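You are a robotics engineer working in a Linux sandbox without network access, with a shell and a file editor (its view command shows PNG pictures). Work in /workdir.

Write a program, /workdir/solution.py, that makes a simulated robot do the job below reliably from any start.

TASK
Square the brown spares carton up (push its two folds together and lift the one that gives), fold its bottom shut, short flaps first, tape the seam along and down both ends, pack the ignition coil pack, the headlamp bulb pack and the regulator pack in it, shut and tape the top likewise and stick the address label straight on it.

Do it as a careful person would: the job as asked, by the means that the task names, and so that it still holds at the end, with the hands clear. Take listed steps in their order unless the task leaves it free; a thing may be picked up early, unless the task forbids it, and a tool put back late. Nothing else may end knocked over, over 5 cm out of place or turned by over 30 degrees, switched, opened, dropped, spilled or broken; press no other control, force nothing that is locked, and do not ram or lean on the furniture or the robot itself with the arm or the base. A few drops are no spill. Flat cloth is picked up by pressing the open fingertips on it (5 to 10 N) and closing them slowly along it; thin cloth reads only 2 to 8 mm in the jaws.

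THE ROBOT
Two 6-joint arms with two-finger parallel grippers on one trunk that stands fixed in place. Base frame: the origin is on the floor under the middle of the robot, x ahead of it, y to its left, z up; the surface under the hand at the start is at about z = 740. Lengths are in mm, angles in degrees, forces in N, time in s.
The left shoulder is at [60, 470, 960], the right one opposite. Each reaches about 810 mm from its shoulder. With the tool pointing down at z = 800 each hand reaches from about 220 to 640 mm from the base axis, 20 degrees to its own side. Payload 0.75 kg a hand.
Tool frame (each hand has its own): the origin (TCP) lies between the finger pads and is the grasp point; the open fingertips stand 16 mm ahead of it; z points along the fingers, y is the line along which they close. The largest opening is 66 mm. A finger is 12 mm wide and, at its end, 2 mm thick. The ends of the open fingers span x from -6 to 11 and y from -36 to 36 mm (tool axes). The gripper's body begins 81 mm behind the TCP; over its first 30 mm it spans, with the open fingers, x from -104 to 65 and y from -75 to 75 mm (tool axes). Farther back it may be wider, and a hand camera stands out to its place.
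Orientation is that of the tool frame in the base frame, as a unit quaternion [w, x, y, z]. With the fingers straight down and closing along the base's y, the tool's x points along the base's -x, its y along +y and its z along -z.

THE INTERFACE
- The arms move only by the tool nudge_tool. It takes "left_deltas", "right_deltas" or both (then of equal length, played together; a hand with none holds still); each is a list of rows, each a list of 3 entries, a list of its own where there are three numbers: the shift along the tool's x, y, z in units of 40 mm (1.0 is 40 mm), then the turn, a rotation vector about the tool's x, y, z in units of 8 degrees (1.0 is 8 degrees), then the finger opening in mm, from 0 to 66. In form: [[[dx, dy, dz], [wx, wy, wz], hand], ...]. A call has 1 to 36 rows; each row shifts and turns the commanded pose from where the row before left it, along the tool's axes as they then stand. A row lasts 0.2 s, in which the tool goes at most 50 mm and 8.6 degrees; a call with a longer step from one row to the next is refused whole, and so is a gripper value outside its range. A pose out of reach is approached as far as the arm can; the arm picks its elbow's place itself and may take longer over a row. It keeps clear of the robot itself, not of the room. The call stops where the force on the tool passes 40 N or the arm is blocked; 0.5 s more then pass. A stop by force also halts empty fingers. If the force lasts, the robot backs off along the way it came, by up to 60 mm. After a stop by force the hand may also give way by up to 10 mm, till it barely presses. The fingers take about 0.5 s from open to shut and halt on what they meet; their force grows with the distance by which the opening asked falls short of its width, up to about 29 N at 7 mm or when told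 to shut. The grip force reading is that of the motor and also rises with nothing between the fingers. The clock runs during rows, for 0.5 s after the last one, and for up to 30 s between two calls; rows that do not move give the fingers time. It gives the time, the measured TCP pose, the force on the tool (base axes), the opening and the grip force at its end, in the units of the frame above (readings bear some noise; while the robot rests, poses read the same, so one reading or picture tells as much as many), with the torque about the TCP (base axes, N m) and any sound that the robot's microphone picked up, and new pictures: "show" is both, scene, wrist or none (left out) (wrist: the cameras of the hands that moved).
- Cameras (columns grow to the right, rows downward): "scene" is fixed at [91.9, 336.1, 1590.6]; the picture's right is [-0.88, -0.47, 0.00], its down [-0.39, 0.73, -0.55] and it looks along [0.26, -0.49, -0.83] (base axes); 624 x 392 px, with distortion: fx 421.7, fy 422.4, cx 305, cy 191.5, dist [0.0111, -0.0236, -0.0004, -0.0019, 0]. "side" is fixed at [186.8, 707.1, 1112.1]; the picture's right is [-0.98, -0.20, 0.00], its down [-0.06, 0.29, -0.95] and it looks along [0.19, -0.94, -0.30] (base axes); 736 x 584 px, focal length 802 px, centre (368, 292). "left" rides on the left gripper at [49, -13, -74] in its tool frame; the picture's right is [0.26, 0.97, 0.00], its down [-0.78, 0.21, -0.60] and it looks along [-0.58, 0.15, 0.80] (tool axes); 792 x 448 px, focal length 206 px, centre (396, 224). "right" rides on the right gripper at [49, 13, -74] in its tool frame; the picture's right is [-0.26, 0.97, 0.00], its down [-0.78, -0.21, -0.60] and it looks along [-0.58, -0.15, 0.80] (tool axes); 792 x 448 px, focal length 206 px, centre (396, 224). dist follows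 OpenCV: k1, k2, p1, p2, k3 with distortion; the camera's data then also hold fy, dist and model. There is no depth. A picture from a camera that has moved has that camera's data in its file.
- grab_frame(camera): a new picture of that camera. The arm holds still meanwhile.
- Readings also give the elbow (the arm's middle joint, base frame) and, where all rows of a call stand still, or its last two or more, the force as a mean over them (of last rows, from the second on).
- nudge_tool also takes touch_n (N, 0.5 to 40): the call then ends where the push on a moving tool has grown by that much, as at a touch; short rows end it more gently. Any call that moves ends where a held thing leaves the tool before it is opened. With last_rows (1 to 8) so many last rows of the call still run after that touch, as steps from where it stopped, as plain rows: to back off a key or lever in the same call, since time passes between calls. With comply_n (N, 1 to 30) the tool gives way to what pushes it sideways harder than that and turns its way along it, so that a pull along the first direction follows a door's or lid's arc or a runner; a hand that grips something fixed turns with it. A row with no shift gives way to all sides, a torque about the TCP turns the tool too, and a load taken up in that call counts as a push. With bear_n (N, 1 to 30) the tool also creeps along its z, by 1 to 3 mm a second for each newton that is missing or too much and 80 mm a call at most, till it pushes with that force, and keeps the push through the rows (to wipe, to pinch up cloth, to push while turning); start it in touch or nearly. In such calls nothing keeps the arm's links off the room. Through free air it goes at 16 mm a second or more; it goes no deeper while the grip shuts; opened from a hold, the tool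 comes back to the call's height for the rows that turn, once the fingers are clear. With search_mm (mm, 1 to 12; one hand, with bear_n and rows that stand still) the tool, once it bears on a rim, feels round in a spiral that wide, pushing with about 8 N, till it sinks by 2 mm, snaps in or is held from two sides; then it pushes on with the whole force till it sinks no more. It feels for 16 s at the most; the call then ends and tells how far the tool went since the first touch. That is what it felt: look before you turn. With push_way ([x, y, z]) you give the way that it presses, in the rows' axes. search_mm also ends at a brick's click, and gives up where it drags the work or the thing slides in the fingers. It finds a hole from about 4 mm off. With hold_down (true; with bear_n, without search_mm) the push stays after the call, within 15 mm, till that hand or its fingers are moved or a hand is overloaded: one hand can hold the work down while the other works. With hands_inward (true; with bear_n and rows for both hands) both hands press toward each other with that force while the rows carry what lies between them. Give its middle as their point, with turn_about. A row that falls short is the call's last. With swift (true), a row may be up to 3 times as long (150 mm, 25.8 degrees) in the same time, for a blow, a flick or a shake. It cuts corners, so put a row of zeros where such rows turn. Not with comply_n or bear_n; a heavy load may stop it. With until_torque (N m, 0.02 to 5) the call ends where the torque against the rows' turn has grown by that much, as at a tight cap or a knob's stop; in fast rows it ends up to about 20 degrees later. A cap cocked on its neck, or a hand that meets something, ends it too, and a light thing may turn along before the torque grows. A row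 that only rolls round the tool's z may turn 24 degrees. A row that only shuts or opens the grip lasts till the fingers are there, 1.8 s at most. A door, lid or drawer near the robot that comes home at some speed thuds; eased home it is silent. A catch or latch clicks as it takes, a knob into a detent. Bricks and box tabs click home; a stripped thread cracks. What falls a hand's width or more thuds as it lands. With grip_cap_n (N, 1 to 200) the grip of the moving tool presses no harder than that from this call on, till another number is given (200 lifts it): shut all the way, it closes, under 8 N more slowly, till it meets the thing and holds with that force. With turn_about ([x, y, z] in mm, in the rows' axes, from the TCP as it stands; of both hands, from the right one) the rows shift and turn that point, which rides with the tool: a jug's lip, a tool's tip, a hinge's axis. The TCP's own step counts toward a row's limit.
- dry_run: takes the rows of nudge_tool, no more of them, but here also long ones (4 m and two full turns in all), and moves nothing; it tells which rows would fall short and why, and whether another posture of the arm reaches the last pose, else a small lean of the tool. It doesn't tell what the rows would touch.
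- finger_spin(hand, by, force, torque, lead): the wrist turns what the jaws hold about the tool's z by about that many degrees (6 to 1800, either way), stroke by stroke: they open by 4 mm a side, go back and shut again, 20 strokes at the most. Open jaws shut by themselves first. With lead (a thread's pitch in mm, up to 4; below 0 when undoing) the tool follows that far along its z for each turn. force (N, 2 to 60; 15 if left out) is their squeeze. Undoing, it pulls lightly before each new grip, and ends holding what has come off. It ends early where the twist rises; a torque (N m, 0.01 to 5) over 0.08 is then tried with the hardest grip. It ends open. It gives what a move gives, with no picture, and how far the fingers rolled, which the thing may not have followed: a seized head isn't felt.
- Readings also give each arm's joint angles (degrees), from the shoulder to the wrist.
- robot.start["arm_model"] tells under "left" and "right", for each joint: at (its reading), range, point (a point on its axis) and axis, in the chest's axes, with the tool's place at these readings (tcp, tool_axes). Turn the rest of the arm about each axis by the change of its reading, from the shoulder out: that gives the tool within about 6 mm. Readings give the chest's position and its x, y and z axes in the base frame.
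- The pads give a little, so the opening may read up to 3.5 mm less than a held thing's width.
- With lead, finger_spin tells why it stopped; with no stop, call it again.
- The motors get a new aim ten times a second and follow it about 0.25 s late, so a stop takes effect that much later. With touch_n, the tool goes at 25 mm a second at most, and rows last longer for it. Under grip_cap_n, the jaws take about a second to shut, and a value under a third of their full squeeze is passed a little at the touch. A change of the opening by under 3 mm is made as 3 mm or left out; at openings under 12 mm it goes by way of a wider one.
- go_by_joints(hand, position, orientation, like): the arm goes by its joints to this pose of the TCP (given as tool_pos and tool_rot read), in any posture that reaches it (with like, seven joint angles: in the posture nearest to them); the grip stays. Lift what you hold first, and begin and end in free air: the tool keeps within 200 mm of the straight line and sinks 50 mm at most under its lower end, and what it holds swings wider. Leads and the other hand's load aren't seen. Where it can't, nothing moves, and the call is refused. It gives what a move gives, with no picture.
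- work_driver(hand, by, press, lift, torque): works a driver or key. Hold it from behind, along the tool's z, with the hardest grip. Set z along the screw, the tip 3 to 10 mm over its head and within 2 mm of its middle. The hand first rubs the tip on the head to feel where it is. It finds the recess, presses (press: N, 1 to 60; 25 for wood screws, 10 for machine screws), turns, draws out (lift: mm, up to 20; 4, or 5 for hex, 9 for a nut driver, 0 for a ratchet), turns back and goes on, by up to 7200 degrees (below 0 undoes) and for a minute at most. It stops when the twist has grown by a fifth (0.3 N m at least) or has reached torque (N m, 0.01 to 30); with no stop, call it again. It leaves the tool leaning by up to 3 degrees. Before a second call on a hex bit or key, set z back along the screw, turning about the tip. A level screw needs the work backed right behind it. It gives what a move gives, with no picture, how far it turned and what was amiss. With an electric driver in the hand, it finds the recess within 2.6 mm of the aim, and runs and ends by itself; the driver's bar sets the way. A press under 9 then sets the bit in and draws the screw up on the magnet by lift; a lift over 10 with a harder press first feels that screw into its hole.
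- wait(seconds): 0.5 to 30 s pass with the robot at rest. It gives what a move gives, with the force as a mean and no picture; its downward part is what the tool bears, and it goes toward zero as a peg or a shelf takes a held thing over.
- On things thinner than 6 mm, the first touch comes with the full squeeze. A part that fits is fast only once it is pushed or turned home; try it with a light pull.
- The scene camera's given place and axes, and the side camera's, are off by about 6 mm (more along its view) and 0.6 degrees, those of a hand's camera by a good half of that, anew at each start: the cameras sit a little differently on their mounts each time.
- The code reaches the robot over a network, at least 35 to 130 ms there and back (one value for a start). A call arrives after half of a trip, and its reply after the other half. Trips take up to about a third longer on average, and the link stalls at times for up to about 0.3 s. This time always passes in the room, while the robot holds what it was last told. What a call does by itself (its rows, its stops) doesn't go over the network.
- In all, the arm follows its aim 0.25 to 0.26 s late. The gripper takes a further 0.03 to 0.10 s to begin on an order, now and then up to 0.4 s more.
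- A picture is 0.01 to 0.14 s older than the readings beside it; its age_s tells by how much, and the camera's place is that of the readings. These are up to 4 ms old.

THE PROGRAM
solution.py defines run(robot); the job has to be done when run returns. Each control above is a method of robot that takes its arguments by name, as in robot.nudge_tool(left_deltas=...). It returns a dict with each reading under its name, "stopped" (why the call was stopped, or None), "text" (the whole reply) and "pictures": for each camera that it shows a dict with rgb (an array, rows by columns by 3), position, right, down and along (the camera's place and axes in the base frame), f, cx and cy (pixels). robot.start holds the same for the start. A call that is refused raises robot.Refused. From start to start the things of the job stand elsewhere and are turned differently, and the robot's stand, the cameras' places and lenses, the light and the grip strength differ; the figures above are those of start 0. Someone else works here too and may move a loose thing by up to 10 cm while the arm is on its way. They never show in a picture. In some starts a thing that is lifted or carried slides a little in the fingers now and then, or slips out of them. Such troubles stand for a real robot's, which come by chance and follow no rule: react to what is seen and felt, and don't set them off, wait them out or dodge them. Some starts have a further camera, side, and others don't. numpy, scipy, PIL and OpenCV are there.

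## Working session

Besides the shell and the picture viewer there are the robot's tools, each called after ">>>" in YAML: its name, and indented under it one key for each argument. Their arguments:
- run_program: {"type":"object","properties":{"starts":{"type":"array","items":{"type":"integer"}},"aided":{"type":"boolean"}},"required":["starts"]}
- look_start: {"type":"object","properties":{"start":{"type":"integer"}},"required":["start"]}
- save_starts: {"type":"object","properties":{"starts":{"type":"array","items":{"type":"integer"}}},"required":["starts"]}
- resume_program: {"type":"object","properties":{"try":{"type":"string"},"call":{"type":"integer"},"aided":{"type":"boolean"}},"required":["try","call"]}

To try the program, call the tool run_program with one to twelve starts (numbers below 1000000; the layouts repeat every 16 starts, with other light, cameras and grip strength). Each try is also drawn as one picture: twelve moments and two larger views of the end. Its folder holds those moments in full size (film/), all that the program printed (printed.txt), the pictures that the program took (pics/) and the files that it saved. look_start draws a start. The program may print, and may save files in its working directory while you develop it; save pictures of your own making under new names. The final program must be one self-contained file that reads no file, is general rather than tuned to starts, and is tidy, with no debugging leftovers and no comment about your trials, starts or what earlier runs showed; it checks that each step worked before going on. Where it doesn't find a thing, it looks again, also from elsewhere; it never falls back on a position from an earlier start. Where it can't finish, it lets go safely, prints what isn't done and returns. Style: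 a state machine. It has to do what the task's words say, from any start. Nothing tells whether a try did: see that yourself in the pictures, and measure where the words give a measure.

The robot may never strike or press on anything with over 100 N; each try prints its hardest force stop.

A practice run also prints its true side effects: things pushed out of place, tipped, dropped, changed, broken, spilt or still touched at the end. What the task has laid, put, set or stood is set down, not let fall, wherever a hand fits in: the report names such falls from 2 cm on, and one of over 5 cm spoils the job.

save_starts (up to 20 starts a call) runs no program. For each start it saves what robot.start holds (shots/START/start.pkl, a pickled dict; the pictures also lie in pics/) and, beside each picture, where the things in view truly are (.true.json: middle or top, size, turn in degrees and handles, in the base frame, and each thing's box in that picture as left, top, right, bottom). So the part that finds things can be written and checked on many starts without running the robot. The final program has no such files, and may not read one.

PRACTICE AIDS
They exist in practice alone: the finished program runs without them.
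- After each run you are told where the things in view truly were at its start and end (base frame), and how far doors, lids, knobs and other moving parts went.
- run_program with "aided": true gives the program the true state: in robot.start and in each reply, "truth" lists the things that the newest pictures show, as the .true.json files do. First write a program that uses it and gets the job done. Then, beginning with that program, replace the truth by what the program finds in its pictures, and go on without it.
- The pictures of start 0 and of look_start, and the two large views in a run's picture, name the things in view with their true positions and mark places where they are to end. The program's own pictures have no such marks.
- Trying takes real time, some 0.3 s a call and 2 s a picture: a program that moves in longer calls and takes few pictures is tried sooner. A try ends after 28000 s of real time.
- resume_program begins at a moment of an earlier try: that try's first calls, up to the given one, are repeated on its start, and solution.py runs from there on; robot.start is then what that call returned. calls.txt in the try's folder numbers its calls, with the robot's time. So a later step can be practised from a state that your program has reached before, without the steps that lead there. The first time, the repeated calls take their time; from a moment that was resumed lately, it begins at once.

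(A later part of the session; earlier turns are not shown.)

```bash
cd /workdir && cat src/j3.py src/j4.py
```

```text
HEIGHT={'bottom':866.,'top':792.3}
def standing(end):
    """Maker of the carton with that end up: x, y, yaw, the walls' angle and the four upper flaps' angles."""
    return lambda x:carton(x[3],x[4:8],[0 if end=='bottom' else 90]*4).placed(V(x[0],x[1],HEIGHT[end]),rz(np.radians(x[2])))
def footprint(x): return upright(block((227,157,5),CARD),TABLE)(x).edges()
def flap_point(angle,radius,off):
    """Inward and upward from its crease: a point just outside a flap; and the way into its face."""
    t=np.radians(angle); return radius*np.sin(t)-off*np.cos(t),radius*np.cos(t)+off*np.sin(t),V(np.cos(t),-np.sin(t))
class Rim:
    """The upper end of the standing carton; along runs to its far right end, across to its far left side."""
    def __init__(s,x,end):
        s.c=V(x[0],x[1],HEIGHT[end]+50.5); s.yaw=x[2]; s.along=heading(x[2]); s.across=np.cross(Z,s.along); s.askew=np.sign(90-x[3])*(end=='bottom')
    def at(s,along,across,up): return s.c+s.along*along+s.across*across+Z*up
    def on_short(s,hand,inward,up,way=(0,0)):
        """On a carton that is askew, one finger passes outside the sharp corner and keeps it from folding up."""
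        d=s.along*SIDE[hand]; aside=-SIDE[hand]*s.askew*np.interp(inward,(-18,-5),(55,47))
        return tip(s.at(0,aside,up-3.5)+d*(inward-111.7),tilted(d,*((55,180) if hand=='left' else (np.interp(up,(55,105),(30,16)),0))))+(66,d*way[0]+Z*way[1])
    def fold_short(s,hand):
        points=[flap_point(a,50,5) for a in np.linspace(0,88,14)]
        return [s.on_short(hand,i,u,way*min(4,1+k*.3)) for k,(i,u,way) in enumerate(points)]
    def astride(s,end,up,gap=46,clear=1,push=0):
        """The right hand astride an end wall: its inner finger on the short flap, its outer one that far clear of the wall."""
        return tip(s.at(end*(113.5+clear-gap/2),10,up-3.5),tilted(s.across,8))+(gap,-Z*push)
    def on_wall(s,side,up,lean=0,push=0):
        """The right hand astride the middle of a long wall and its flap."""
        return tip(s.at(0,side*76.8,up),frame(-Z-s.across*side*np.radians(lean),s.along))+(None,-Z*push)
    def on_long(s,hand,inward,up,way=(0,0)):
        d=-s.across*SIDE[hand]; p=s.at(-50,0,up)+d*(inward-76.8)
        if hand=='right': return tip(p,tilted(d,28))+(66,d*way[0]+Z*way[1])
        R=tilted(heading(s.yaw-32),56); return tip(p-R[:,1]*33*np.sign(R[:,1]@d),R)+(66,d*way[0]+Z*way[1])
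    def fold_long(s,hand,angle,push):
        inward,up,way=flap_point(angle,np.interp(angle,(0,45),(62,57)),5+angle/18); return s.on_long(hand,inward,up,way*push*min(1,.2+angle/15))
    def on_both(s,angle,push=0,up=0):
        """The left hand with one finger on each long flap, near their end."""
        inward,high,_=flap_point(angle,60,3.5); return tip(s.at(-80,0,high+up+4),tilted(s.along,45))+(min(66,2*(76.8-inward)),-Z*push)
    def beside_seam(s,up,push=0):
        """The left hand on the far flap, clear of the tape."""
        return tip(s.at(-45,52,up+11),tilted(heading(s.yaw-45),55))+(0,-Z*push)
class Folding:
    """Shutting the flaps of the end that is up."""
    def work_place(s):
        """Where both hands reach the carton all round, clear of the board."""
        x=WORK[s.end].copy(); board=BOARD(s.places['board'])
        while x[1]>-250 and board.distance(footprint(x))<8: x[:2]-=(1.5,5)
        return x
    def place_box(s):
        """Slide and turn the tube, still pinched, to the place of work."""
        A=s.arms; x=s.places['box']; goal=np.r_[s.work_place(),x[3:]]; p,R=A.goal['right']; p=p+R[:,2]*16; c=V(x[0],x[1],p[2]); path=[]
        for k in np.linspace(0,1,14)[1:]:
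            T=rz(np.radians(goal[2]-x[2])*k); path.append(tip(c+V(*(goal-x)[:2],0)*k+T@(p-c),T@R))
        A.path('right',path,free=()); A.grip('right',30,200); A.path('right',[(A.goal['right'][0]+Z*110,)],20)
        x[:3]=goal[:3]; return s.then
    def find_box(s,flaps=1.,variants=({},)):
        """Look for the standing carton; each variant is a guess at some of its angles."""
        x=s.places['box']; top=HEIGHT[s.end]+50; guesses=[V(*[v.get(i,a) for i,a in enumerate(x)]) for v in variants]
        s.places['box']=x=s.locate('carton',standing(s.end),guesses,(8,8,5,4,*[flaps]*4),('scene',*SIDE),V(x[0],x[1],top),top+100); return Rim(x,s.end)
    def spread(s):
        """Pinch a long wall through its flap and lean outward, so that this flap is out of the short flaps' way."""
        A=s.arms; h='right'
        for side in(1,-1) if s.failed=='short_flaps' else(1,):
            rim=s.hover_over_wall(side); s.pinch_wall(rim,side,10)
            A.path(h,[rim.on_wall(side,0,0,3),rim.on_wall(side,0,7,3),rim.on_wall(side,0,7,3)],turn=2,free=()); s.tell('r0',('scene','side'))
            A.path(h,[rim.on_wall(side,0,3)],turn=2,free=()); A.grip(h,30,200); A.path(h,[rim.on_wall(side,110,3)],20); s.tell()
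        return 'short_flaps'
    def hover_over_wall(s,side):
        A=s.arms; rim=Rim(s.places['box'],s.end)
        for _ in range(3):
            A.play({'right':A.over('right',*rim.on_wall(side,120)[:2],rim.c[2]+95,50),'left':A.over('left',*vantage('left',rim.c,430),rim.c[2]+95,66)})
            old,rim=rim,s.find_box(3); s.tell('f4',('scene','side'))
            if norm(rim.c-old.c)<25: return rim
        raise Trouble('the carton does not keep still')
    def pinch_wall(s,rim,side,force):
        A=s.arms; A.path('right',[rim.on_wall(side,95)]); A.path('right',[rim.on_wall(side,0)],15); A.grip('right',0,force); s.tell()
        if not 1<A.opening('right')<8: raise Trouble('the wall is not in the fingers')
    def shift_box(s):
        s.pinch_wall(s.hover_over_wall(-1),-1,20); return 'place_box'
    def short_flaps(s):
        """Fold both short flaps at once, so that the two pushes cancel."""
        A=s.arms; rim=Rim(s.places['box'],s.end); old=rim.c
        A.play({h:A.over(h,*rim.on_short(h,-45,108)[:2],rim.c[2]+92,66) for h in SIDE}); rim=s.find_box(3,[{3:a} for a in((74,82,90) if s.end=='bottom' else(90,))]); s.tell()
        if norm(rim.c-old)>25: return 'short_flaps'
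        if norm(rim.c[:2]-s.work_place()[:2])>32 or abs(rim.yaw-s.work_place()[2])>7: s.then='short_flaps'; return 'shift_box'
        A.both(*[[rim.on_short(h,-36,50)] for h in SIDE]); A.both(*[[rim.on_short(h,-20,50)] for h in SIDE])
        A.both(*[[rim.on_short(h,-12,50)]+rim.fold_short(h)[:4] for h in SIDE],5,free=())
        for stage in(slice(4,6),slice(6,9),slice(9,None)):
            s.tell('s%d'%stage.start,('scene','side'))
            if (A.error('right')-A.error('left'))@rim.along>36: raise Trouble('the short flaps do not give')
            A.both(*[rim.fold_short(h)[stage] for h in SIDE],free=())
        s.tell('sh',('scene','side'))
        A.both(*[[rim.on_short(h,*flap_point(a,50,5)[:2]) for a in(70,45)]+[rim.on_short(h,-10,75),rim.on_short(h,-45,108)] for h in SIDE],15,free=())
        s.places['box'][6:]=44; return 'crease_short'
    def crease_short(s):
        """Pinch a short flap against its wall, so that it springs back only to level."""
        A=s.arms; h='right'; end=1 if s.places['box'][7]<75 else -1; rim=Rim(s.places['box'],s.end); old=rim.c; at=lambda *w:rim.astride(end,*w)
        A.play({h:A.over(h,*at(90,46,9)[:2],rim.c[2]+85,46),'left':A.over('left',*vantage('left',rim.c,430),rim.c[2]+100)})
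        rim=s.find_box(2,[{3:82},{3:90}]); s.tell()
        if norm(rim.c-old)>25: return 'crease_short'
        A.approach(right=[at(70,46,9),at(48,46,9)])
        for way in([at(-6,46,9,3),at(-16,46,2,3)],[at(-34,46,1,3)]):
            A.path(h,way,6,free=()); s.tell()
            if A.error(h)[2]>9: raise Trouble('the fingers do not get down beside the end wall')
        with suppress(Dropped): A.path(h,[at(-34,gap,1,1) for gap in range(41,10,-5)],free=())
        A.grip(h,0,20); layers=A.opening(h)/3.5; s.tell(f'd{end}',('scene','side'))
        with suppress(Dropped): A.path(h,[at(-34,gap,1,1) for gap in range(16,47,5)],free=())
        A.path(h,[at(-6,46,3),at(95,46,9)],12,free=()); s.tell()
        if not 1.5<layers<3: raise Trouble('the short flap was not pinched')
        s.places['box'][7 if end>0 else 6]=96; return 'crease_short' if end>0 else 'long_flaps'
    def long_flaps(s):
        """Fold both long flaps at once; they spring back to a tent."""
        A=s.arms; rim=Rim(s.places['box'],s.end)
        A.play({h:A.over(h,*rim.on_long(h,-35,115)[:2],rim.c[2]+92,66) for h in SIDE}); old=rim.c
        rim=s.find_box(3); x=s.places['box']; off=x[:3]-s.work_place(); s.tell()
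        if (norm(off[:2])>32 or abs(off[2])>5.5) and x[4:6].max()<15: s.then='long_flaps'; return 'shift_box'
        if norm(rim.c-old)>25: return 'long_flaps'
        for up in(90,62): A.both(*[[rim.on_long(h,-25,up)] for h in SIDE])
        push={'left':7,'right':6}
        for angles in((0,6,12,18),(24,30),(36,42),(49,56,63),(70,77,84,92)):
            A.both(*[[rim.fold_long(h,a,push[h]) for a in angles] for h in SIDE],free=()); s.tell('lo',('scene','side'))
            for h in SIDE: push[h]=np.clip(push[h]+A.error(h)@rim.across*SIDE[h]/4,5,12)
        A.both(*[[rim.on_long(h,*flap_point(a,57,8)[:2]) for a in(70,45)]+[rim.on_long(h,5,80),rim.on_long(h,-35,115)] for h in SIDE],15,free=())
        s.find_box(8,[{4:a,5:b} for a in(48,8) for b in(48,8)]); s.tell()
        if s.places['box'][4:6].min()<36: raise Trouble('a long flap is not folded')
        return 'take_gun'
WORK={'bottom':V(366,-182,-45.5),'top':V(380,-180,-46)}

GUN_GRIP=V(-80,-26.4,1); GUN_WEIGHT=5.5
def gun_grasp(x):
    """The pose in which the right hand takes the lying gun by the front of its handle."""
    p=V(x[0],x[1],TABLE+29)+rz(np.radians(x[2]))@GUN_GRIP
    poses=[tip(p,tilted(heading(x[2]+d),15,0)) for d in(0,4,-4,8,-8,12,-12)]
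    return max(poses,key=lambda w:min(4,slack('right',[w]+gun_lift(*w,x[2]))))
def gun_lift(p,R,yaw):
    """The gun turns in the fingertips, its head on the table, until its handle bears on the hand."""
    u=heading(yaw); return [(p+190*(u*(1-np.cos(t))+Z*np.sin(t)),R) for t in np.radians(np.linspace(0,56,15))]
def gun_in_hand(x):
    """The gun's place and axes in the tool frame, from its three turns and three shifts in the fingers."""
    G=tilted(X,x[0],0).T@rv((x[1],0,x[2])); return Z*16-G@(GUN_GRIP+x[3:6]),G
def gun_at(rim,held,along,up,lean,push=O):
    """Waypoint that puts the roller's middle over the seam, the handle leaning toward the near end; the gun gives under a push."""
    at,G=gun_in_hand(held); l=np.radians(lean); a=rim.along*np.sin(l)-Z*np.cos(l); b=rim.along*np.cos(l)+Z*np.sin(l)
    roller=at+G@ROLLER; R=np.column_stack([a,b,np.cross(a,b)])@G.T
    return rim.at(along,0,up)-R@roller+b*(push@b)*2.3,R,None,np.r_[push,np.cross(R@roller/1000,push)]
class Taping:
    """Working the tape gun."""
    def take_gun(s):
        A=s.arms; h='right'; x=s.places['gun']; p,R=gun_grasp(x); high=HEIGHT[s.end]+130
        A.play({h:A.over(h,p+Z*130,R,high,50)})
        s.places['gun']=seen=s.locate('tape gun',THINGS['gun'],[x],(8,8,5),('scene',h),V(*x[:2],TABLE),high); s.tell()
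        if norm(seen[:2]-x[:2])>25: return 'take_gun'
        p,R=gun_grasp(seen); A.path(h,[(p-R[:,2]*60,R,50)]); A.path(h,[(p-R[:,2]*25,)]); A.path(h,[(p,)],12); A.grip(h,0,10); s.tell()
        if not 14<A.opening(h)<26: raise Trouble('the handle is not in the fingers')
        s.gun_rest=gun_lift(*A.pose(h),seen[2]); A.carry(h,3); A.play({h:s.gun_rest},()); s.tell('g1',('scene',h))
        s.held=V(62,0,0,0,0,3); A.carry(h,GUN_WEIGHT,GUN.placed(*gun_in_hand(s.held)).corners()); A.shift(h,Z*25,15); A.grip(h,0,200); s.tell('g2',('scene',h))
        return 'aim_gun'
    def find_gun_in_hand(s):
        A=s.arms; p,R=A.pose('right'); view=s.view('right')
        def make(x): at,G=gun_in_hand(x); return GUN.placed(p+R@at,R@G)
        s.held,_,share=max((fit([view],make,s.held+V(turn,0,0,slid,0,0),(6,3,3,10,1.5,6),(10,7,4,3)) for turn,slid in((0,0),(-7,0),(7,0),(0,-12),(0,12))),key=lambda f:f[2])
        print('   held',s.robot.n,np.round(s.held,1),np.round(_,1),round(share,2))
        if share<.35: raise Trouble('the tape gun is not in the hand')
    def aim_gun(s):
        """Bring the gun beside the far end of the carton, and see how it sits in the fingers."""
        A=s.arms; rim=Rim(s.places['box'],s.end); s.find_gun_in_hand()
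        A.play({'right':A.over('right',*gun_at(rim,s.held,185,-20,0)[:2],815),'left':A.over('left',*rim.on_both(46,0,60)[:2],rim.c[2]+80,66)}); s.tell('g3',('scene','right','side'))
        s.find_gun_in_hand(); s.find_box(4); s.tell(); return 'hold_flaps'
    def hold_flaps(s):
        A=s.arms; rim=Rim(s.places['box'],s.end)
        A.path('left',[rim.on_both(46,0,14)]); A.path('left',[rim.on_both(a,np.interp(a,(46,60,90),(0,10,18))) for a in np.linspace(46,90,12)],free=()); s.tell('h0',('scene','side'))
        s.places['box'][4:8]=90; return 'tape'
    def tape(s):
        A=s.arms; h='right'; rim=Rim(s.places['box'],s.end); t=-rim.along; G=lambda *w:gun_at(rim,s.held,*w)
        A.path(h,[G(165,-41,0)]); A.path(h,[G(138,-41,-3)]); s.tell()
        A.path(h,[G(126,-41,-3),G(126,-41,-3,t*6)],4,free=()); s.tell('t0',('scene','side'))
        A.path(h,[G(126,-4,-3,t*6)],7,free=()); s.tell()
        A.path(h,[G(124,10,0,t*3),G(120,21,3,O),G(108,21,8,O),G(106,16,8,-Z*8)],4,3,free=()); s.tell('t1',('scene','side'))
        A.path(h,[G(-25,16,18,-Z*8)],8,free=()); s.tell('t2',('scene','side'))
        return 'tape_on'
    def tape_on(s):
        A=s.arms; h='right'; rim=Rim(s.places['box'],s.end); t=-rim.along; G=lambda *w:gun_at(rim,s.held,*w); p,R=A.goal['left']
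        A.path('left',[(p,R,None,O),(p-R[:,2]*50+Z*10,),(p-R[:,2]*50+Z*10+rim.across*60,R,0)],20)
        A.play({'left':A.over('left',*rim.beside_seam(30)[:2],rim.c[2]+30)}); s.tell()
        A.path('left',[rim.beside_seam(0),rim.beside_seam(0,18)],6,free=()); s.tell('t3',('scene','side'))
        A.path(h,[G(-116,16,28,-Z*6)],8,free=()); s.tell()
        A.path(h,[G(-124,20,33,O),G(-146,16,45,O),G(-152,5,55,O)],4,3,free=()); s.find_gun_in_hand(); s.tell('t4',('scene','side',h))
        for up in(-17,-23):
            A.path(h,[G(-150,up,55,O)],4,3,free=()); up-=A.error(h)[2]+2; A.path(h,[G(-143,up,55,O)],4,3,free=()); s.tell('t5',('scene','side'))
            A.path(h,[G(-130,up,55,O),G(-130,up,55,-t*4)],4,3,free=()); gap='snap' in A.now['text']; s.tell('t6',('scene','side'))
            if gap: A.path(h,[G(-130,up+12,55,-t*4)],4,free=()); s.tell()
            A.path(h,[G(-130,-35,55,-t*4-Z*1)],5,free=()); s.tell('t7',('scene','side'))
            if A.error(h)[2]<9: return 'cut'
            A.path(h,[G(-152,5,55,O)],4,3,free=())
        raise Trouble('the roller hangs on the edge')
    def cut(s):
        """Draw the gun away until the tape parts, then take the left hand off."""
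        A=s.arms; rim=Rim(s.places['box'],s.end); G=lambda *w:gun_at(rim,s.held,*w)
        A.path('right',[G(-150,-36,50,O)],5,3,free=())
        for far in(0,25,50):
            A.path('right',[G(-175-far/2,30+far,32,O)],10,3,free=()); s.tell()
            if 'snap' in A.now['text']: break
        A.path('left',[rim.beside_seam(0),rim.beside_seam(40)],10,free=()); return 'put_gun'
    def put_gun(s):
        """Stand the gun's head where it lay and let its handle down."""
        A=s.arms; h='right'; rim=Rim(s.places['box'],s.end); p,R=s.gun_rest[-1]
        A.play({'left':A.over('left',*fk('left',PARKS[0]),rim.c[2]+30,66)}); s.tell('p',('scene','side'))
        A.play({h:A.over(h,p+Z*60,R,rim.c[2]+35)}); s.find_gun_in_hand(); s.tell('p0',('scene','right'))
        A.path(h,[(p+Z*15,R)]); A.path(h,[(p,R)],5,free=()); s.tell('p1',('scene','right'))
        A.carry(h,2); A.grip(h,0,10); A.play({h:[(p,R,None,np.r_[-Z*2,O]) for p,R in s.gun_rest[::-1]]},()); s.tell('p2',('scene','right'))
        A.carry(h); A.grip(h,50,200); p,R=A.goal[h]; A.path(h,[(p,R,None,O),(p-R[:,2]*60,),(p+Z*130,)],20); s.tell('p3',('scene','right'))
        return 'swing' if s.end=='bottom' else 'take_label'
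```

```bash
cd /workdir && cat src/j5.py src/j6.py src/j7.py src/j9.py src/dev.py src/devlog.py; cat sm.sh pv.py pj.py
```

```text
def pad(x,z,roll=0,push=0,off=0,lift=0):
    """The right hand with its fingertips flat on a long wall, where they hold; the carton is rolled that far end over end."""
    d=heading(x[2]+90); up=turn(d,-roll)@Z; t=np.radians(10*np.cos(np.radians(roll))); R=frame(d*np.cos(t)-up*np.sin(t),up)
    return tip(V(x[0],x[1],z)-d*(80+off)-R[:,0]*2,R)+(66,d*push+Z*lift)
def pivot(x,z,push=0,off=0):
    """The shut left hand on the opposite wall, which turns on its fingertips."""
    d=heading(x[2]-90); return tip(V(x[0],x[1],z+10)-d*(82.5+off),tilted(d,45))+(0,d*push)
def on_lid(hand,x,up,push=0,drag=O):
    """Waypoint of shut fingertips on a flap of the taped bottom."""
    R=tilted(heading(-65),45) if hand=='left' else tilted(heading(x[2]/2+70),15)
    return tip(Rim(x,'bottom').at(-65*SIDE[hand],45*SIDE[hand],up+(7 if hand=='left' else 4)),R)+(0,drag-Z*push)
GRIP_HIGH,GRIP_LOW=845,813.5
class Turning:
    """Turning the carton onto its taped bottom."""
    def turning_place(s):
        """Where the carton is clear of the board and the level right hand is clear of the gun."""
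        gun=THINGS['gun'](s.places['gun']); board=BOARD(s.places['board'])
        def room(x): return min(22,clearance(gun,[pad(x,z,roll,0,off) for z,roll in((GRIP_HIGH,0),(GRIP_LOW,180)) for off in(0,15,30)]),board.distance(footprint(x))-5)
        return max((V(380,y,0) for y in sorted(range(-220,-60,10),key=lambda y:abs(y+180))),key=room)
    def swing(s):
        """Slide the carton round under two fingertips until each hand faces a long wall."""
        A=s.arms; x=s.places['box']; old=x[:2]; goal=np.r_[s.turning_place()+Z*4,x[3:]]
        A.play({h:A.over(h,*on_lid(h,x,90)[:2],960,66) for h in SIDE}); s.find_box(1); x=s.places['box']; s.tell()
        if norm(x[:2]-old)>25: return 'swing'
        drag={h:capped(on_lid(h,x+(goal-x)*.6,0)[0]-on_lid(h,x+(goal-x)*.4,0)[0],2.5) for h in SIDE}
        A.both(*[[on_lid(h,x,50),on_lid(h,x,10)] for h in SIDE],15); A.both(*[[on_lid(h,x,0),on_lid(h,x,0,6)] for h in SIDE],5,free=())
        A.both(*[[on_lid(h,x+(goal-x)*k,0,6,drag[h]) for k in np.linspace(0,1.04,16)] for h in SIDE],free=()); s.tell('w',('scene','side'))
        A.both(*[[(None,None,None,O),on_lid(h,goal,50)] for h in SIDE],15,free=()); x[:3]=goal[:3]; return 'flip'
    def flip(s):
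        """Press both long walls, lift the carton, roll it by half a turn and set it down."""
        A=s.arms; x=s.places['box']; goal=s.turning_place(); both=lambda z,roll,*w:(pivot(x,z,*w[:2]),pad(x,z,roll,*w))
        A.play({h:A.over(h,*w[:2],floor,66) for h,w,floor in zip(SIDE,both(975,0,0,30),(945,880))}); s.find_box(1); x=s.places['box']; s.tell('f0',('scene','side'))
        if norm(x[:2]-goal[:2])>25 or abs(x[2])>15: return 'swing'
        roll=[both(np.interp(k,(0,.25,.75,1),(GRIP_HIGH,920,920,GRIP_LOW+12)),np.interp(k,(.15,.85),(0,180)),9,0,.9) for k in np.linspace(0,1,36)]
        away=[both(GRIP_LOW-3,180,0,2),both(GRIP_LOW+5,180,0,25),both(975,180,0,50)]
        if slack('right',[w[1] for w in roll+away])<1: return 'swing'
        A.both(*zip(both(890,0,0,25),both(GRIP_HIGH,0,0,10)),20)
        A.both(*zip(both(GRIP_HIGH,0),both(GRIP_HIGH,0,9)),4,free=()); s.tell('f1',('scene','side'))
        A.both(*zip(*roll),30,8,free=()); s.tell('f2',('scene','side'))
        A.both(*zip(both(GRIP_LOW-3,180,9,0,-2)),2,free=()); s.tell('f3',('scene','side'))
        A.both(*zip(*away),15,free=())
        s.end='top'; s.places['box']=V(*x[:3],90,0,0,0,0); s.then='pack'; return 'shift_box'

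AHEAD={BLUE:18,YELLOW:0,GREEN:0}; SLOTS=((-31,747),(25,747),(-3,792))
def pack_grasp(kind,x,z,hold,up=0,push=None):
    """Waypoint for a pack at x that stands on the level z; hold is the hand's tilt and how far ahead and how deep its fingertips are."""
    d=heading(x[2]); return tip(V(x[0],x[1],z+PACKS[kind][2]-hold[2]+up)+d*hold[1],tilted(d,hold[0]))+(None,push)
def pack_in_hand(kind,hold):
    """The held pack in the tool frame."""
    G=tilted(X,hold[0]).T; return block(PACKS[kind],kind).placed(Z*16-G@V(hold[1],0,PACKS[kind][2]-hold[2]),G)
def grasp_room(hand,kind,x,z,hold,things):
    """The least of the joints' slack and the hand's clearance on the way down to a pack."""
    poses=[pack_grasp(kind,x,z,hold,up) for up in(60,30,0)]; room=min(slack(hand,poses),spare_reach(hand,*poses[0][:2])-4)
    return room if room<5 else min(room,clearance(things,[w[:2]+(PACKS[kind][1]+10,) for w in poses]))
class Packing:
    """Putting the packs into the carton."""
    def level(s,x): return TABLE+9*(BOARD(s.places['board']).distance(V(x[0],x[1],TABLE+1)[None])<0)
    def lying_pack(s,kind,x): return upright(block(PACKS[kind],kind),s.level(x))(x)
    def around(s,kind):
        """What stands round a pack."""
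        things=STAND+upright(FEEDER,TABLE)(s.places['label'])+THINGS['label'](s.places['label'])+upright(block((227,157,178),CARD),TABLE)(s.places['box'])
        return sum((s.lying_pack(k,s.places[k]) for k in s.unpacked if k!=kind),things+THINGS['gun'](s.places['gun']))
    def grasps(s,hand,kind,x):
        """Room, place and hold of each way in which the hand could take the pack at x."""
        holds=[V(20,AHEAD[kind],13)] if hand=='right' else [V(tilt,0,20) for tilt in(15,25,35)]; things=s.around(kind)
        return [(grasp_room(hand,kind,x+Z*way,s.level(x),hold,things),x+Z*way,hold) for hold in holds for way in(0,180)]
    def relay(s,kind):
        """The left hand's best grasp and the place to which it can bring the pack for the right hand."""
        x=s.places[kind]; things=s.around(kind); board=BOARD(s.places['board']); size=PACKS[kind]; plans=[]
        first=[g for g in s.grasps('left',kind,x) if g[0]>4]
        for y in (V(a,b,yaw) for a in range(290,500,20) for b in range(-130,171,20) for yaw in range(-160,180,20)):
            z=s.level(y); hold=V(20,AHEAD[kind],13)
            if spare_reach('right',*pack_grasp(kind,y,z,hold,60)[:2])<8: continue
            outline=s.lying_pack(kind,y).edges(); middle=upright(block((50,size[1],1),kind),TABLE)(y).corners()
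            if outline[:,0].min()<265 or (board.distance(outline)<6 if z==TABLE else any(s.level(p)==TABLE for p in middle)): continue
            room=min(things.distance(outline)-4,grasp_room('right',kind,y,z,hold,things))
            if room>4: plans+=[(min(room,g[0]+4,grasp_room('left',kind,y+Z*way,z,g[2],things),15)-norm(y[:2]-x[:2])/200,g,y+Z*way) for g in first for way in(0,180)]
        if plans and (best:=max(plans,key=lambda plan:plan[0]))[0]>1.5: print('relay',round(best[0]),I(best[1][1]),best[1][2],I(best[2])); return *best[1][1:],best[2]
    def pick(s,hand,kind,x,hold):
        """Look again from above, then take the pack and lift it; false if it has been moved."""
        A=s.arms; z=s.level(x); gap=min(66,PACKS[kind][1]+16); other='left' if hand=='right' else 'right'
        A.play({hand:A.over(hand,*pack_grasp(kind,x,z,hold,60)[:2],940,gap),other:A.over(other,*fk(other,PARKS[0]),940)})
        s.places[kind]=seen=s.locate('pack',lambda x:s.lying_pack(kind,x),[x],(8,8,6),('scene',hand),V(x[0],x[1],z+20),940); s.tell('k0',('scene',hand))
        if norm(seen[:2]-x[:2])>12 or abs(seen[2]-x[2])>10: return False
        A.approach(**{hand:[pack_grasp(kind,seen,z,hold,up) for up in(40,hold[2]+8,5,0)]}); A.grip(hand,0,12); s.tell()
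        if abs(A.opening(hand)+1.5-PACKS[kind][1])>4: raise Trouble('the pack is not in the fingers')
        A.carry(hand,1.2,pack_in_hand(kind,hold).corners()); A.shift(hand,Z*60,15); return True
    def find_held(s,hand,kind,hold):
        """How the pack now sits in the fingers."""
        view=s.view(hand); pose=s.arms.pose(hand)
        fits=[fit([view],lambda x:pack_in_hand(kind,x).placed(*pose),hold+d,(6,6,4),(10,7,4,3)) for d in(O,X*8,-X*8,Y*8,-Y*8,-Z*6)]
        hold,_,share=fits[0] if fits[0][2]>.48 else max(fits,key=lambda f:f[2])
        print('   held',s.robot.n,np.round(hold,1),np.round(_,1),round(share,2))
        if share<.3: raise Trouble('the pack is not in the hand')
        return hold
    def set_down(s,hand,kind,x,z,hold):
        A=s.arms; A.path(hand,[pack_grasp(kind,x,z,hold,5),pack_grasp(kind,x,z,hold,-1,-Z*3)],4,free=()); s.tell('k2',('scene',hand))
        A.carry(hand); A.grip(hand,PACKS[kind][1]+9,200,2)
    def pack(s):
        """Take the next pack: with the right hand if it can, else the left hand passes it on."""
        if not s.unpacked: return 'spread'
        A=s.arms; kind=s.unpacked[0]; room,x,hold=max(s.grasps('right',kind,s.places[kind]),key=lambda g:g[0])
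        if room>4: return 'stow' if s.pick('right',kind,x,hold) else 'pack'
        if not (plan:=s.relay(kind)):
            if s.unpacked!=list(PACKS): raise Trouble('there is no place to pass a pack on')
            s.unpacked[:2]=YELLOW,BLUE; return 'pack'
        x,hold,goal=plan; z=s.level(goal)
        if s.pick('left',kind,x,hold):
            A.play({'left':A.over('left',*pack_grasp(kind,goal,z,hold,25)[:2],808)}); hold=s.find_held('left',kind,hold); s.set_down('left',kind,goal,z,hold)
            A.path('left',[pack_grasp(kind,goal,z,hold,60,O)],15); s.places[kind]=goal
        return 'pack'
    def stow(s):
        """Lower the pack into the carton; the hand goes in upright and tilts once its camera is past the flap."""
        A=s.arms; h='right'; kind=s.unpacked[0]; along,z=SLOTS[-len(s.unpacked)]; across=23-AHEAD[kind]; hold=V(20,AHEAD[kind],13); rim=Rim(s.places['box'],s.end); old=rim.c
        place=lambda along,across:V(*rim.at(along,across,0)[:2],rim.yaw+90)
        entry=lambda high:pack_grasp(kind,place(max(along,-15),across-6),high,hold-X*8,0,O)
        A.play({h:A.over(h,*entry(945)[:2],930)}); hold=s.find_held(h,kind,hold); rim=s.find_box(3); s.tell('k1',('scene',h))
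        if norm(rim.c-old)>25: return 'stow'
        hold=np.clip(hold,(17,AHEAD[kind]-10,4),(24,AHEAD[kind]+7,16)); A.approach(right=[entry(935),entry(900)]); A.path(h,[entry(870)],15); A.path(h,[entry(z+45)],10,free=()); s.tell('k3',('scene','side'))
        A.path(h,[pack_grasp(kind,place(along,across),z,hold,20)],8,3,free=()); s.set_down(h,kind,place(along,across),z,hold)
        A.path(h,[pack_grasp(kind,place(along,across),z,hold,20,O),entry(z+45),entry(945)],12,3,free=()); s.tell('k4',('scene',h))
        s.unpacked.pop(0); return 'pack'

LABEL_AT=35
def label_pinch(p,yaw,tilt,skew):
    """The left hand's pose with its fingertips at p, one above the other, for a label that points along yaw and that far down."""
    return tip(p,tilted(heading(yaw),90-tilt,-90)@rv(Y*skew))
def at_feeder(x,skew,back=0,up=0): return label_pinch(V(x[0],x[1],TABLE+75+up)-heading(x[2])*(40+back),x[2],20,skew)
def on_label(rim,along,up,push=0,gap=None):
    """The upright right hand with both fingertips on the label."""
    return tip(rim.at(along,LABEL_AT,3.5+up),tilted(rim.along,0))+(gap,-Z*push)
class Labelling:
    """Sticking the label on."""
    def take_label(s):
        """Pinch the end that overhangs the feeder and peel the label off."""
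        A=s.arms; h='left'; x=s.places['label']
        s.skew=min(range(-24,25,6),key=lambda k:abs(k)+100*(not -163<ik(h,*at_feeder(x,k))[3]<0))
        A.play({h:A.over(h,*at_feeder(x,s.skew,50,50),880,24)})
        s.places['label']=seen=s.locate('label',THINGS['label'],[x],(8,8,5),('scene',h),V(x[0],x[1],TABLE+75),900); s.tell('l0',('scene','side',h))
        if norm(seen[:2]-x[:2])>25: return 'take_label'
        at=lambda *w:at_feeder(seen,s.skew,*w)
        A.approach(left=[at(45,15),at(30),at(20),at(0)]); A.grip(h,0,200); s.tell('l2',('side',h))
        A.path(h,[at(0,8),at(15,40)],5,free=()); A.path(h,[at(40,130)],10,free=()); s.tell('l4',('scene','side',h))
        return 'lay_label'
    def lay_label(s):
        """Touch the label's hanging end down, lower the rest about that end, hold it and draw the fingers out."""
        A=s.arms; h='left'; rim=Rim(s.places['box'],s.end); old=rim.c
        def at(angle,up=0,back=0):
            t=np.radians(angle); return label_pinch(rim.at(57-96*np.cos(t)-back,LABEL_AT,3.5+96*np.sin(t)+up),rim.yaw,np.interp(angle,(5,35),(28,20)),s.skew)
        A.play({h:A.over(h,*at(45,55),905),'right':A.over('right',*vantage('right',rim.c,330),900,44)}); rim=s.find_box(1); s.tell('m0',('scene','side',h,'right'))
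        if norm(rim.c-old)>25: return 'lay_label'
        A.approach(left=[at(45,40),at(45,25),at(45,10)])
        A.path(h,[at(a) for a in np.linspace(45,4,16)],4,free=()); s.tell('m3',('side','right'))
        A.play({'right':A.over('right',*on_label(rim,35,30)[:2],870,44)})
        A.path('right',[on_label(rim,35,8),on_label(rim,35,0,8),on_label(rim,35,8),on_label(rim,5,8),on_label(rim,5,0,10)],5,free=())
        A.path(h,[at(4,4)+(10,),at(4,4),at(4,4),at(4,4,15)],3,free=()); A.path(h,[at(4,6,45),at(4,40,90)],5,free=()); s.tell('m7',('side','left'))
        return 'press_label'
    def press_label(s):
        A=s.arms; rim=Rim(s.places['box'],s.end)
        for gap,spots in((54,(-12,-30,-46,10,29,46)),(18,(46,23,0,-23,-46))):
            A.path('right',[on_label(rim,a,*w,gap) for a in spots for w in((8,0),(0,7),(8,0))],8,free=())
        A.path('right',[on_label(rim,0,80)]); s.park(900); s.tell('n',('scene','side'))

RETRY={'square':'draw_near','place_box':'shift_box','short_flaps':'spread','crease_short':'spread',
       'hold_flaps':'aim_gun','tape':'aim_gun','tape_on':'aim_gun','cut':'put_gun'}
class Job(Looking,Erecting,Folding,Taping,Turning,Packing,Labelling):
    def __init__(s,robot):
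        s.robot=robot; s.rig=Rig(); s.arms=Arms(robot,s.rig); s.eye=None; s.places={}; s.unpacked=list(PACKS); s.end=None; s.state='survey'
        s.failures=Counter(); s.failed=s.then=None
    def let_go(s):
        """Take all push off and back the hands away; what is being carried stays in the hand."""
        A=s.arms; A.both(*[[A.pose(h)+(None,O)] for h in SIDE],free=())
        for h in SIDE:
            if A.load[h][0]: continue
            if A.gap[h]==0 and A.opening(h)>1: A.grip(h,min(66,A.opening(h)+20),200)
            p,R=A.goal[h]; back=next((d for d in(100,60,30,15) if slack(h,[(p-R[:,2]*d+Z*5,R)])>0),0); A.path(h,[(p-R[:,2]*back+Z*5,R)],15,free=())
    def recover(s):
        s.let_go(); return RETRY.get(s.failed,s.failed)
    def step(s):
        try: s.state=getattr(s,s.state)()
        except (Trouble,s.robot.Refused) as trouble:
            print(f'{s.state}: {trouble}'); s.failures[s.state]+=1; s.tell('tr%d'%s.failures.total(),('scene','side','left','right'))
            if s.state!='recover': s.failed=s.state
            s.state='recover' if s.failures[s.state]<3 and not isinstance(trouble,Dropped) else None
    def work(s):
        for _ in range(90):
            if s.state: s.step()
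def run(robot):
    Job(robot).work()

import glob,traceback
class Proxy:
    def __init__(s,r): s.r=r; s.start=s.last=r.start; s.n=s.nt=0; s.Refused=r.Refused; s.truth={}; s.pics=0; s.note(r.start)
    def note(s,r):
        for t in r.get('truth') or []: s.truth[t['name'].replace('brown spares ','')]=dict(t,n=s.n)
    def __getattr__(s,name):
        f=getattr(s.r,name)
        def call(**k):
            r=f(**k); s.n+=1; s.note(r)
            if 't' in r: s.last=r; s.nt=s.n
            if name=='grab_frame':
                c=k['camera']; pickle.dump(dict(r['pictures'][c],truth=r.get('truth'),q={h:JOB.arms.raw(h) for h in SIDE}),open(f'p{s.n}_{c}.pkl','wb'))
            else:
                if r['stopped']: print('  STOP',s.n,r['stopped'][:150])
                for l in r['text'].split('\n'):
                    if 'heard' in l or 'out of reach' in l or 'fell short' in l or 'falls short' in l: print('   >>',s.n,l[:160])
            return r
        return call
def _key(r): return (r['t'],*r['left_tool_pos'],*r['right_tool_pos'])
def I(v): return ' '.join(str(int(round(x))) for x in v)
def _tell(s,name=None,cams=('scene',)):
    r=s.robot; n=r.n
    if not AIDED: return
    for c in cams:
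        try: pic=r.grab_frame(camera=c)['pictures'][c]
        except Exception: continue
        if name: cv2.imwrite(name+{'scene':'c','side':'i','right':'r','left':'l'}[c]+'.png',pic['rgb'][:,:,::-1])
    T={k:t for k,t in r.truth.items() if t['n']>n}; A=s.arms
    try: c,B,th=truthbox(T); o=f"c {I(c)} l {np.degrees(np.arctan2(B[1,0],B[0,0])):.0f}/{np.degrees(np.arcsin(B[2,0])):.0f} hz {B[2,2]:.2f} th {th:.0f}"
    except Exception: o='-'
    fl=lambda e:'/'.join(str(round(T[k]['now'])) if (k:=f'carton {w} {e} flap') in T else '-' for w in('front','back','left','right'))
    if 'red tape gun' in T and A.load['right'][0]:
        g=T['red tape gun']; rim=Rim(s.places['box'],s.end); p,R=A.pose('right'); d=unit(V(*g['centre'])-g['handles'][0]); G0=R@gun_in_hand(getattr(s,'held',V(20,0,0,0,0,0)))[1]
        G=Rot.align_vectors([d,G0[:,1]],[unit(V(93.4,17,0)),Y],weights=[100,1])[0].as_matrix(); ro=V(*g['centre'])+G@V(135,-52,0)-(c+Z*50.5 if o!='-' else rim.c)
        o+=f" ro {I((ro@rim.along,ro@rim.across,ro[2]))} gt {I(logR(G0.T@G))}"
    print('   T',name or '',o,'B',fl('bottom'),'T',fl('top'),'|',*[f"{h[0]} e {I(A.error(h))} f {I(A.felt(h))} g{A.opening(h):.0f}" for h in SIDE])
Job.tell=_tell
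_cal=Rig.calibrate
def _calibrate(s,views,places):
    p,sh=_cal(s,views,places); print('   cal',' '.join(f'{n}:{I(x)}' for n,x in p.items()),'|',I([100*a for n,a in sh]),'| q',I(s.fix[6:12]),',',I(s.fix[18:24])); return p,sh
Rig.calibrate=_calibrate
def run(robot):
    global JOB,AIDED
    P=Proxy(robot); JOB=job=Job(P); states={}; AIDED='truth' in robot.start or any('truth' in x for x in [robot.start])
    if robot.start['t']>0:
        best=(9,None,None)
        for f in sorted(glob.glob('/workdir/runs/*/job.pkl'))[::-1]:
            try: d=pickle.load(open(f,'rb'))
            except Exception: continue
            for k in d:
                e=np.abs(np.array(k)-_key(robot.start)).max()
                if e<best[0]-1e-6: best=(e,f,d[k])
        j,a,r,P.n,P.truth,AIDED=pickle.loads(best[2]); job.__dict__.update(j); job.arms.__dict__.update(a); job.rig.__dict__.update(r); P.nt=P.n; print('resumed',best[:2])
        job.arms.__dict__.setdefault('below',{h:O[None] for h in SIDE}); exec(PATCH,globals())
    step=Job.step; t0=time.time()
    def hooked(s):
        s.arms.now={a:b for a,b in s.arms.now.items() if a not in('pictures','truth')}
        strip=lambda o:{a:b for a,b in o.__dict__.items() if a not in('robot','arms','rig')}
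        if P.last is not robot.start: states[_key(P.last)]=pickle.dumps((strip(s),strip(s.arms),strip(s.rig),P.nt,P.truth,AIDED)); pickle.dump(states,open('job.pkl','wb'))
        print(f"== {s.state} call {P.nt} t={P.last['t']:.0f} real={time.time()-t0:.0f}")
        if s.state in UNTIL and P.last is not robot.start: s.state=None; return
        step(s)
    Job.step=hooked
    try: job.work()
    except Exception: print(*[l[:150] for l in traceback.format_exc().split('\n') if l.strip() and not set(l)<=set(' ~^')][-6:],sep='\n'); job.tell('end',('scene','side'))
    print(f"== end call {P.n} t={P.last['t']:.0f} real={time.time()-t0:.0f}")
_LOG=open('log.txt','w') if os.path.basename(os.getcwd())!='workdir' else None
_print=print
def print(*a,**k): _print(*a,**k,file=_LOG,flush=True)
#!/bin/bash
# sm.sh run : summary per start
for d in /workdir/runs/$1_*; do echo "#${d##*/} $(grep '^==' $d/log.txt | awk '{print $2}' | tr '\n' ' ' | sed -E 's/short_flaps crease_short crease_short long_flaps/FOLD/g; s/take_gun aim_gun hold_flaps tape tape_on cut put_gun/TAPE/g; s/survey draw_near square upend place_box/ERECT/; s/swing flip shift_box place_box/TURN/; s/pack/p/g; s/take_label lay_label press_label/LABEL/')"
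grep -E '^[a-z_]+: |Error|not done' $d/log.txt | cut -c1-130
[ -n "$2" ] && grep -E 'T t[01567]|snap' $d/log.txt | sed -E 's/.*T (t[0-9]).* ro ([-0-9 ]*) gt .*/\1 \2/; s/ *>> [0-9]* heard: //' | tr '\n' ';' && echo; done
import sys,cv2,numpy as np,glob,os
# pv.py ncol name[:x0,y0,x1,y1[,scale]] ...   (names in last run or RUN=nnn); default crops by camera letter
d=sorted(glob.glob('/workdir/runs/'+os.environ.get('RUN','')+'*'))[-1]; ims=[]
D={'c':(150,0,490,300,1.3),'i':(130,60,620,450,1),'r':(130,0,660,448,.87),'l':(130,0,660,448,.87)}
for a in sys.argv[2:]:
    n,_,c=a.partition(':'); im=cv2.imread(f'{d}/{n}.png')
    if im is None: continue
    c=[float(x) for x in c.split(',')] if c else D.get(n[-1],(0,0,999,999,1)); x0,y0,x1,y1=map(int,c[:4]); k=c[4] if len(c)>4 else 1
    im=cv2.resize(im[y0:y1,x0:x1],None,fx=k,fy=k,interpolation=cv2.INTER_CUBIC if k>=1 else cv2.INTER_AREA); cv2.putText(im,n,(3,14),0,.5,(0,255,255),1); ims.append(im)
nc=int(sys.argv[1]); h=max(i.shape[0] for i in ims); rows=[np.hstack([np.pad(i,((0,h-i.shape[0]),(0,0),(0,0))) for i in ims[k:k+nc]]) for k in range(0,len(ims),nc)]
w=max(r.shape[1] for r in rows); cv2.imwrite('/workdir/v/m.png',np.vstack([np.pad(r,((0,0),(0,w-r.shape[1]),(0,0))) for r in rows]))
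import glob as _g
exec(''.join(open(f).read() for f in ['/workdir/src/%s.py'%n for n in('head','kin','see','arms')]+sorted(_g.glob('/workdir/src/j?.py'))+['/workdir/exp/tr.py']))
exec(open('/workdir/pdev.py').read().split('\n',1)[1])
from lay import LAY
exec('def tru'+open('/workdir/t9.py').read().split('def tru')[1].split('if __name__')[0])
def I(v): return ' '.join(str(int(round(x))) for x in v)
def jobstate(run,i=-1):
    d=load(f'runs/{run}/job.pkl'); j,a,r,n,T,_=pickle.loads(list(d.values())[i]); rig=Rig(); rig.__dict__.update(r); return j,a,rig,T
def pview(run,n,rig):
    f=_g.glob(f'runs/{run}/p{n}_*.pkl')[0]; cam=f.split('_')[-1][:-4]; d=load(f)
    return rig.view(cam,d,d['q'].get(cam) if 'q' in d else None),d
def overlay(v,shape,im=None,col=(0,255,255)):
    im=np.ascontiguousarray(v.rgb[:,:,::-1]).copy() if im is None else im; o=v.outline(shape,4)
    if o is not None:
        for u in o['uv']: cv2.circle(im,tuple(np.int32(u)),1,col,-1)
    return im
```

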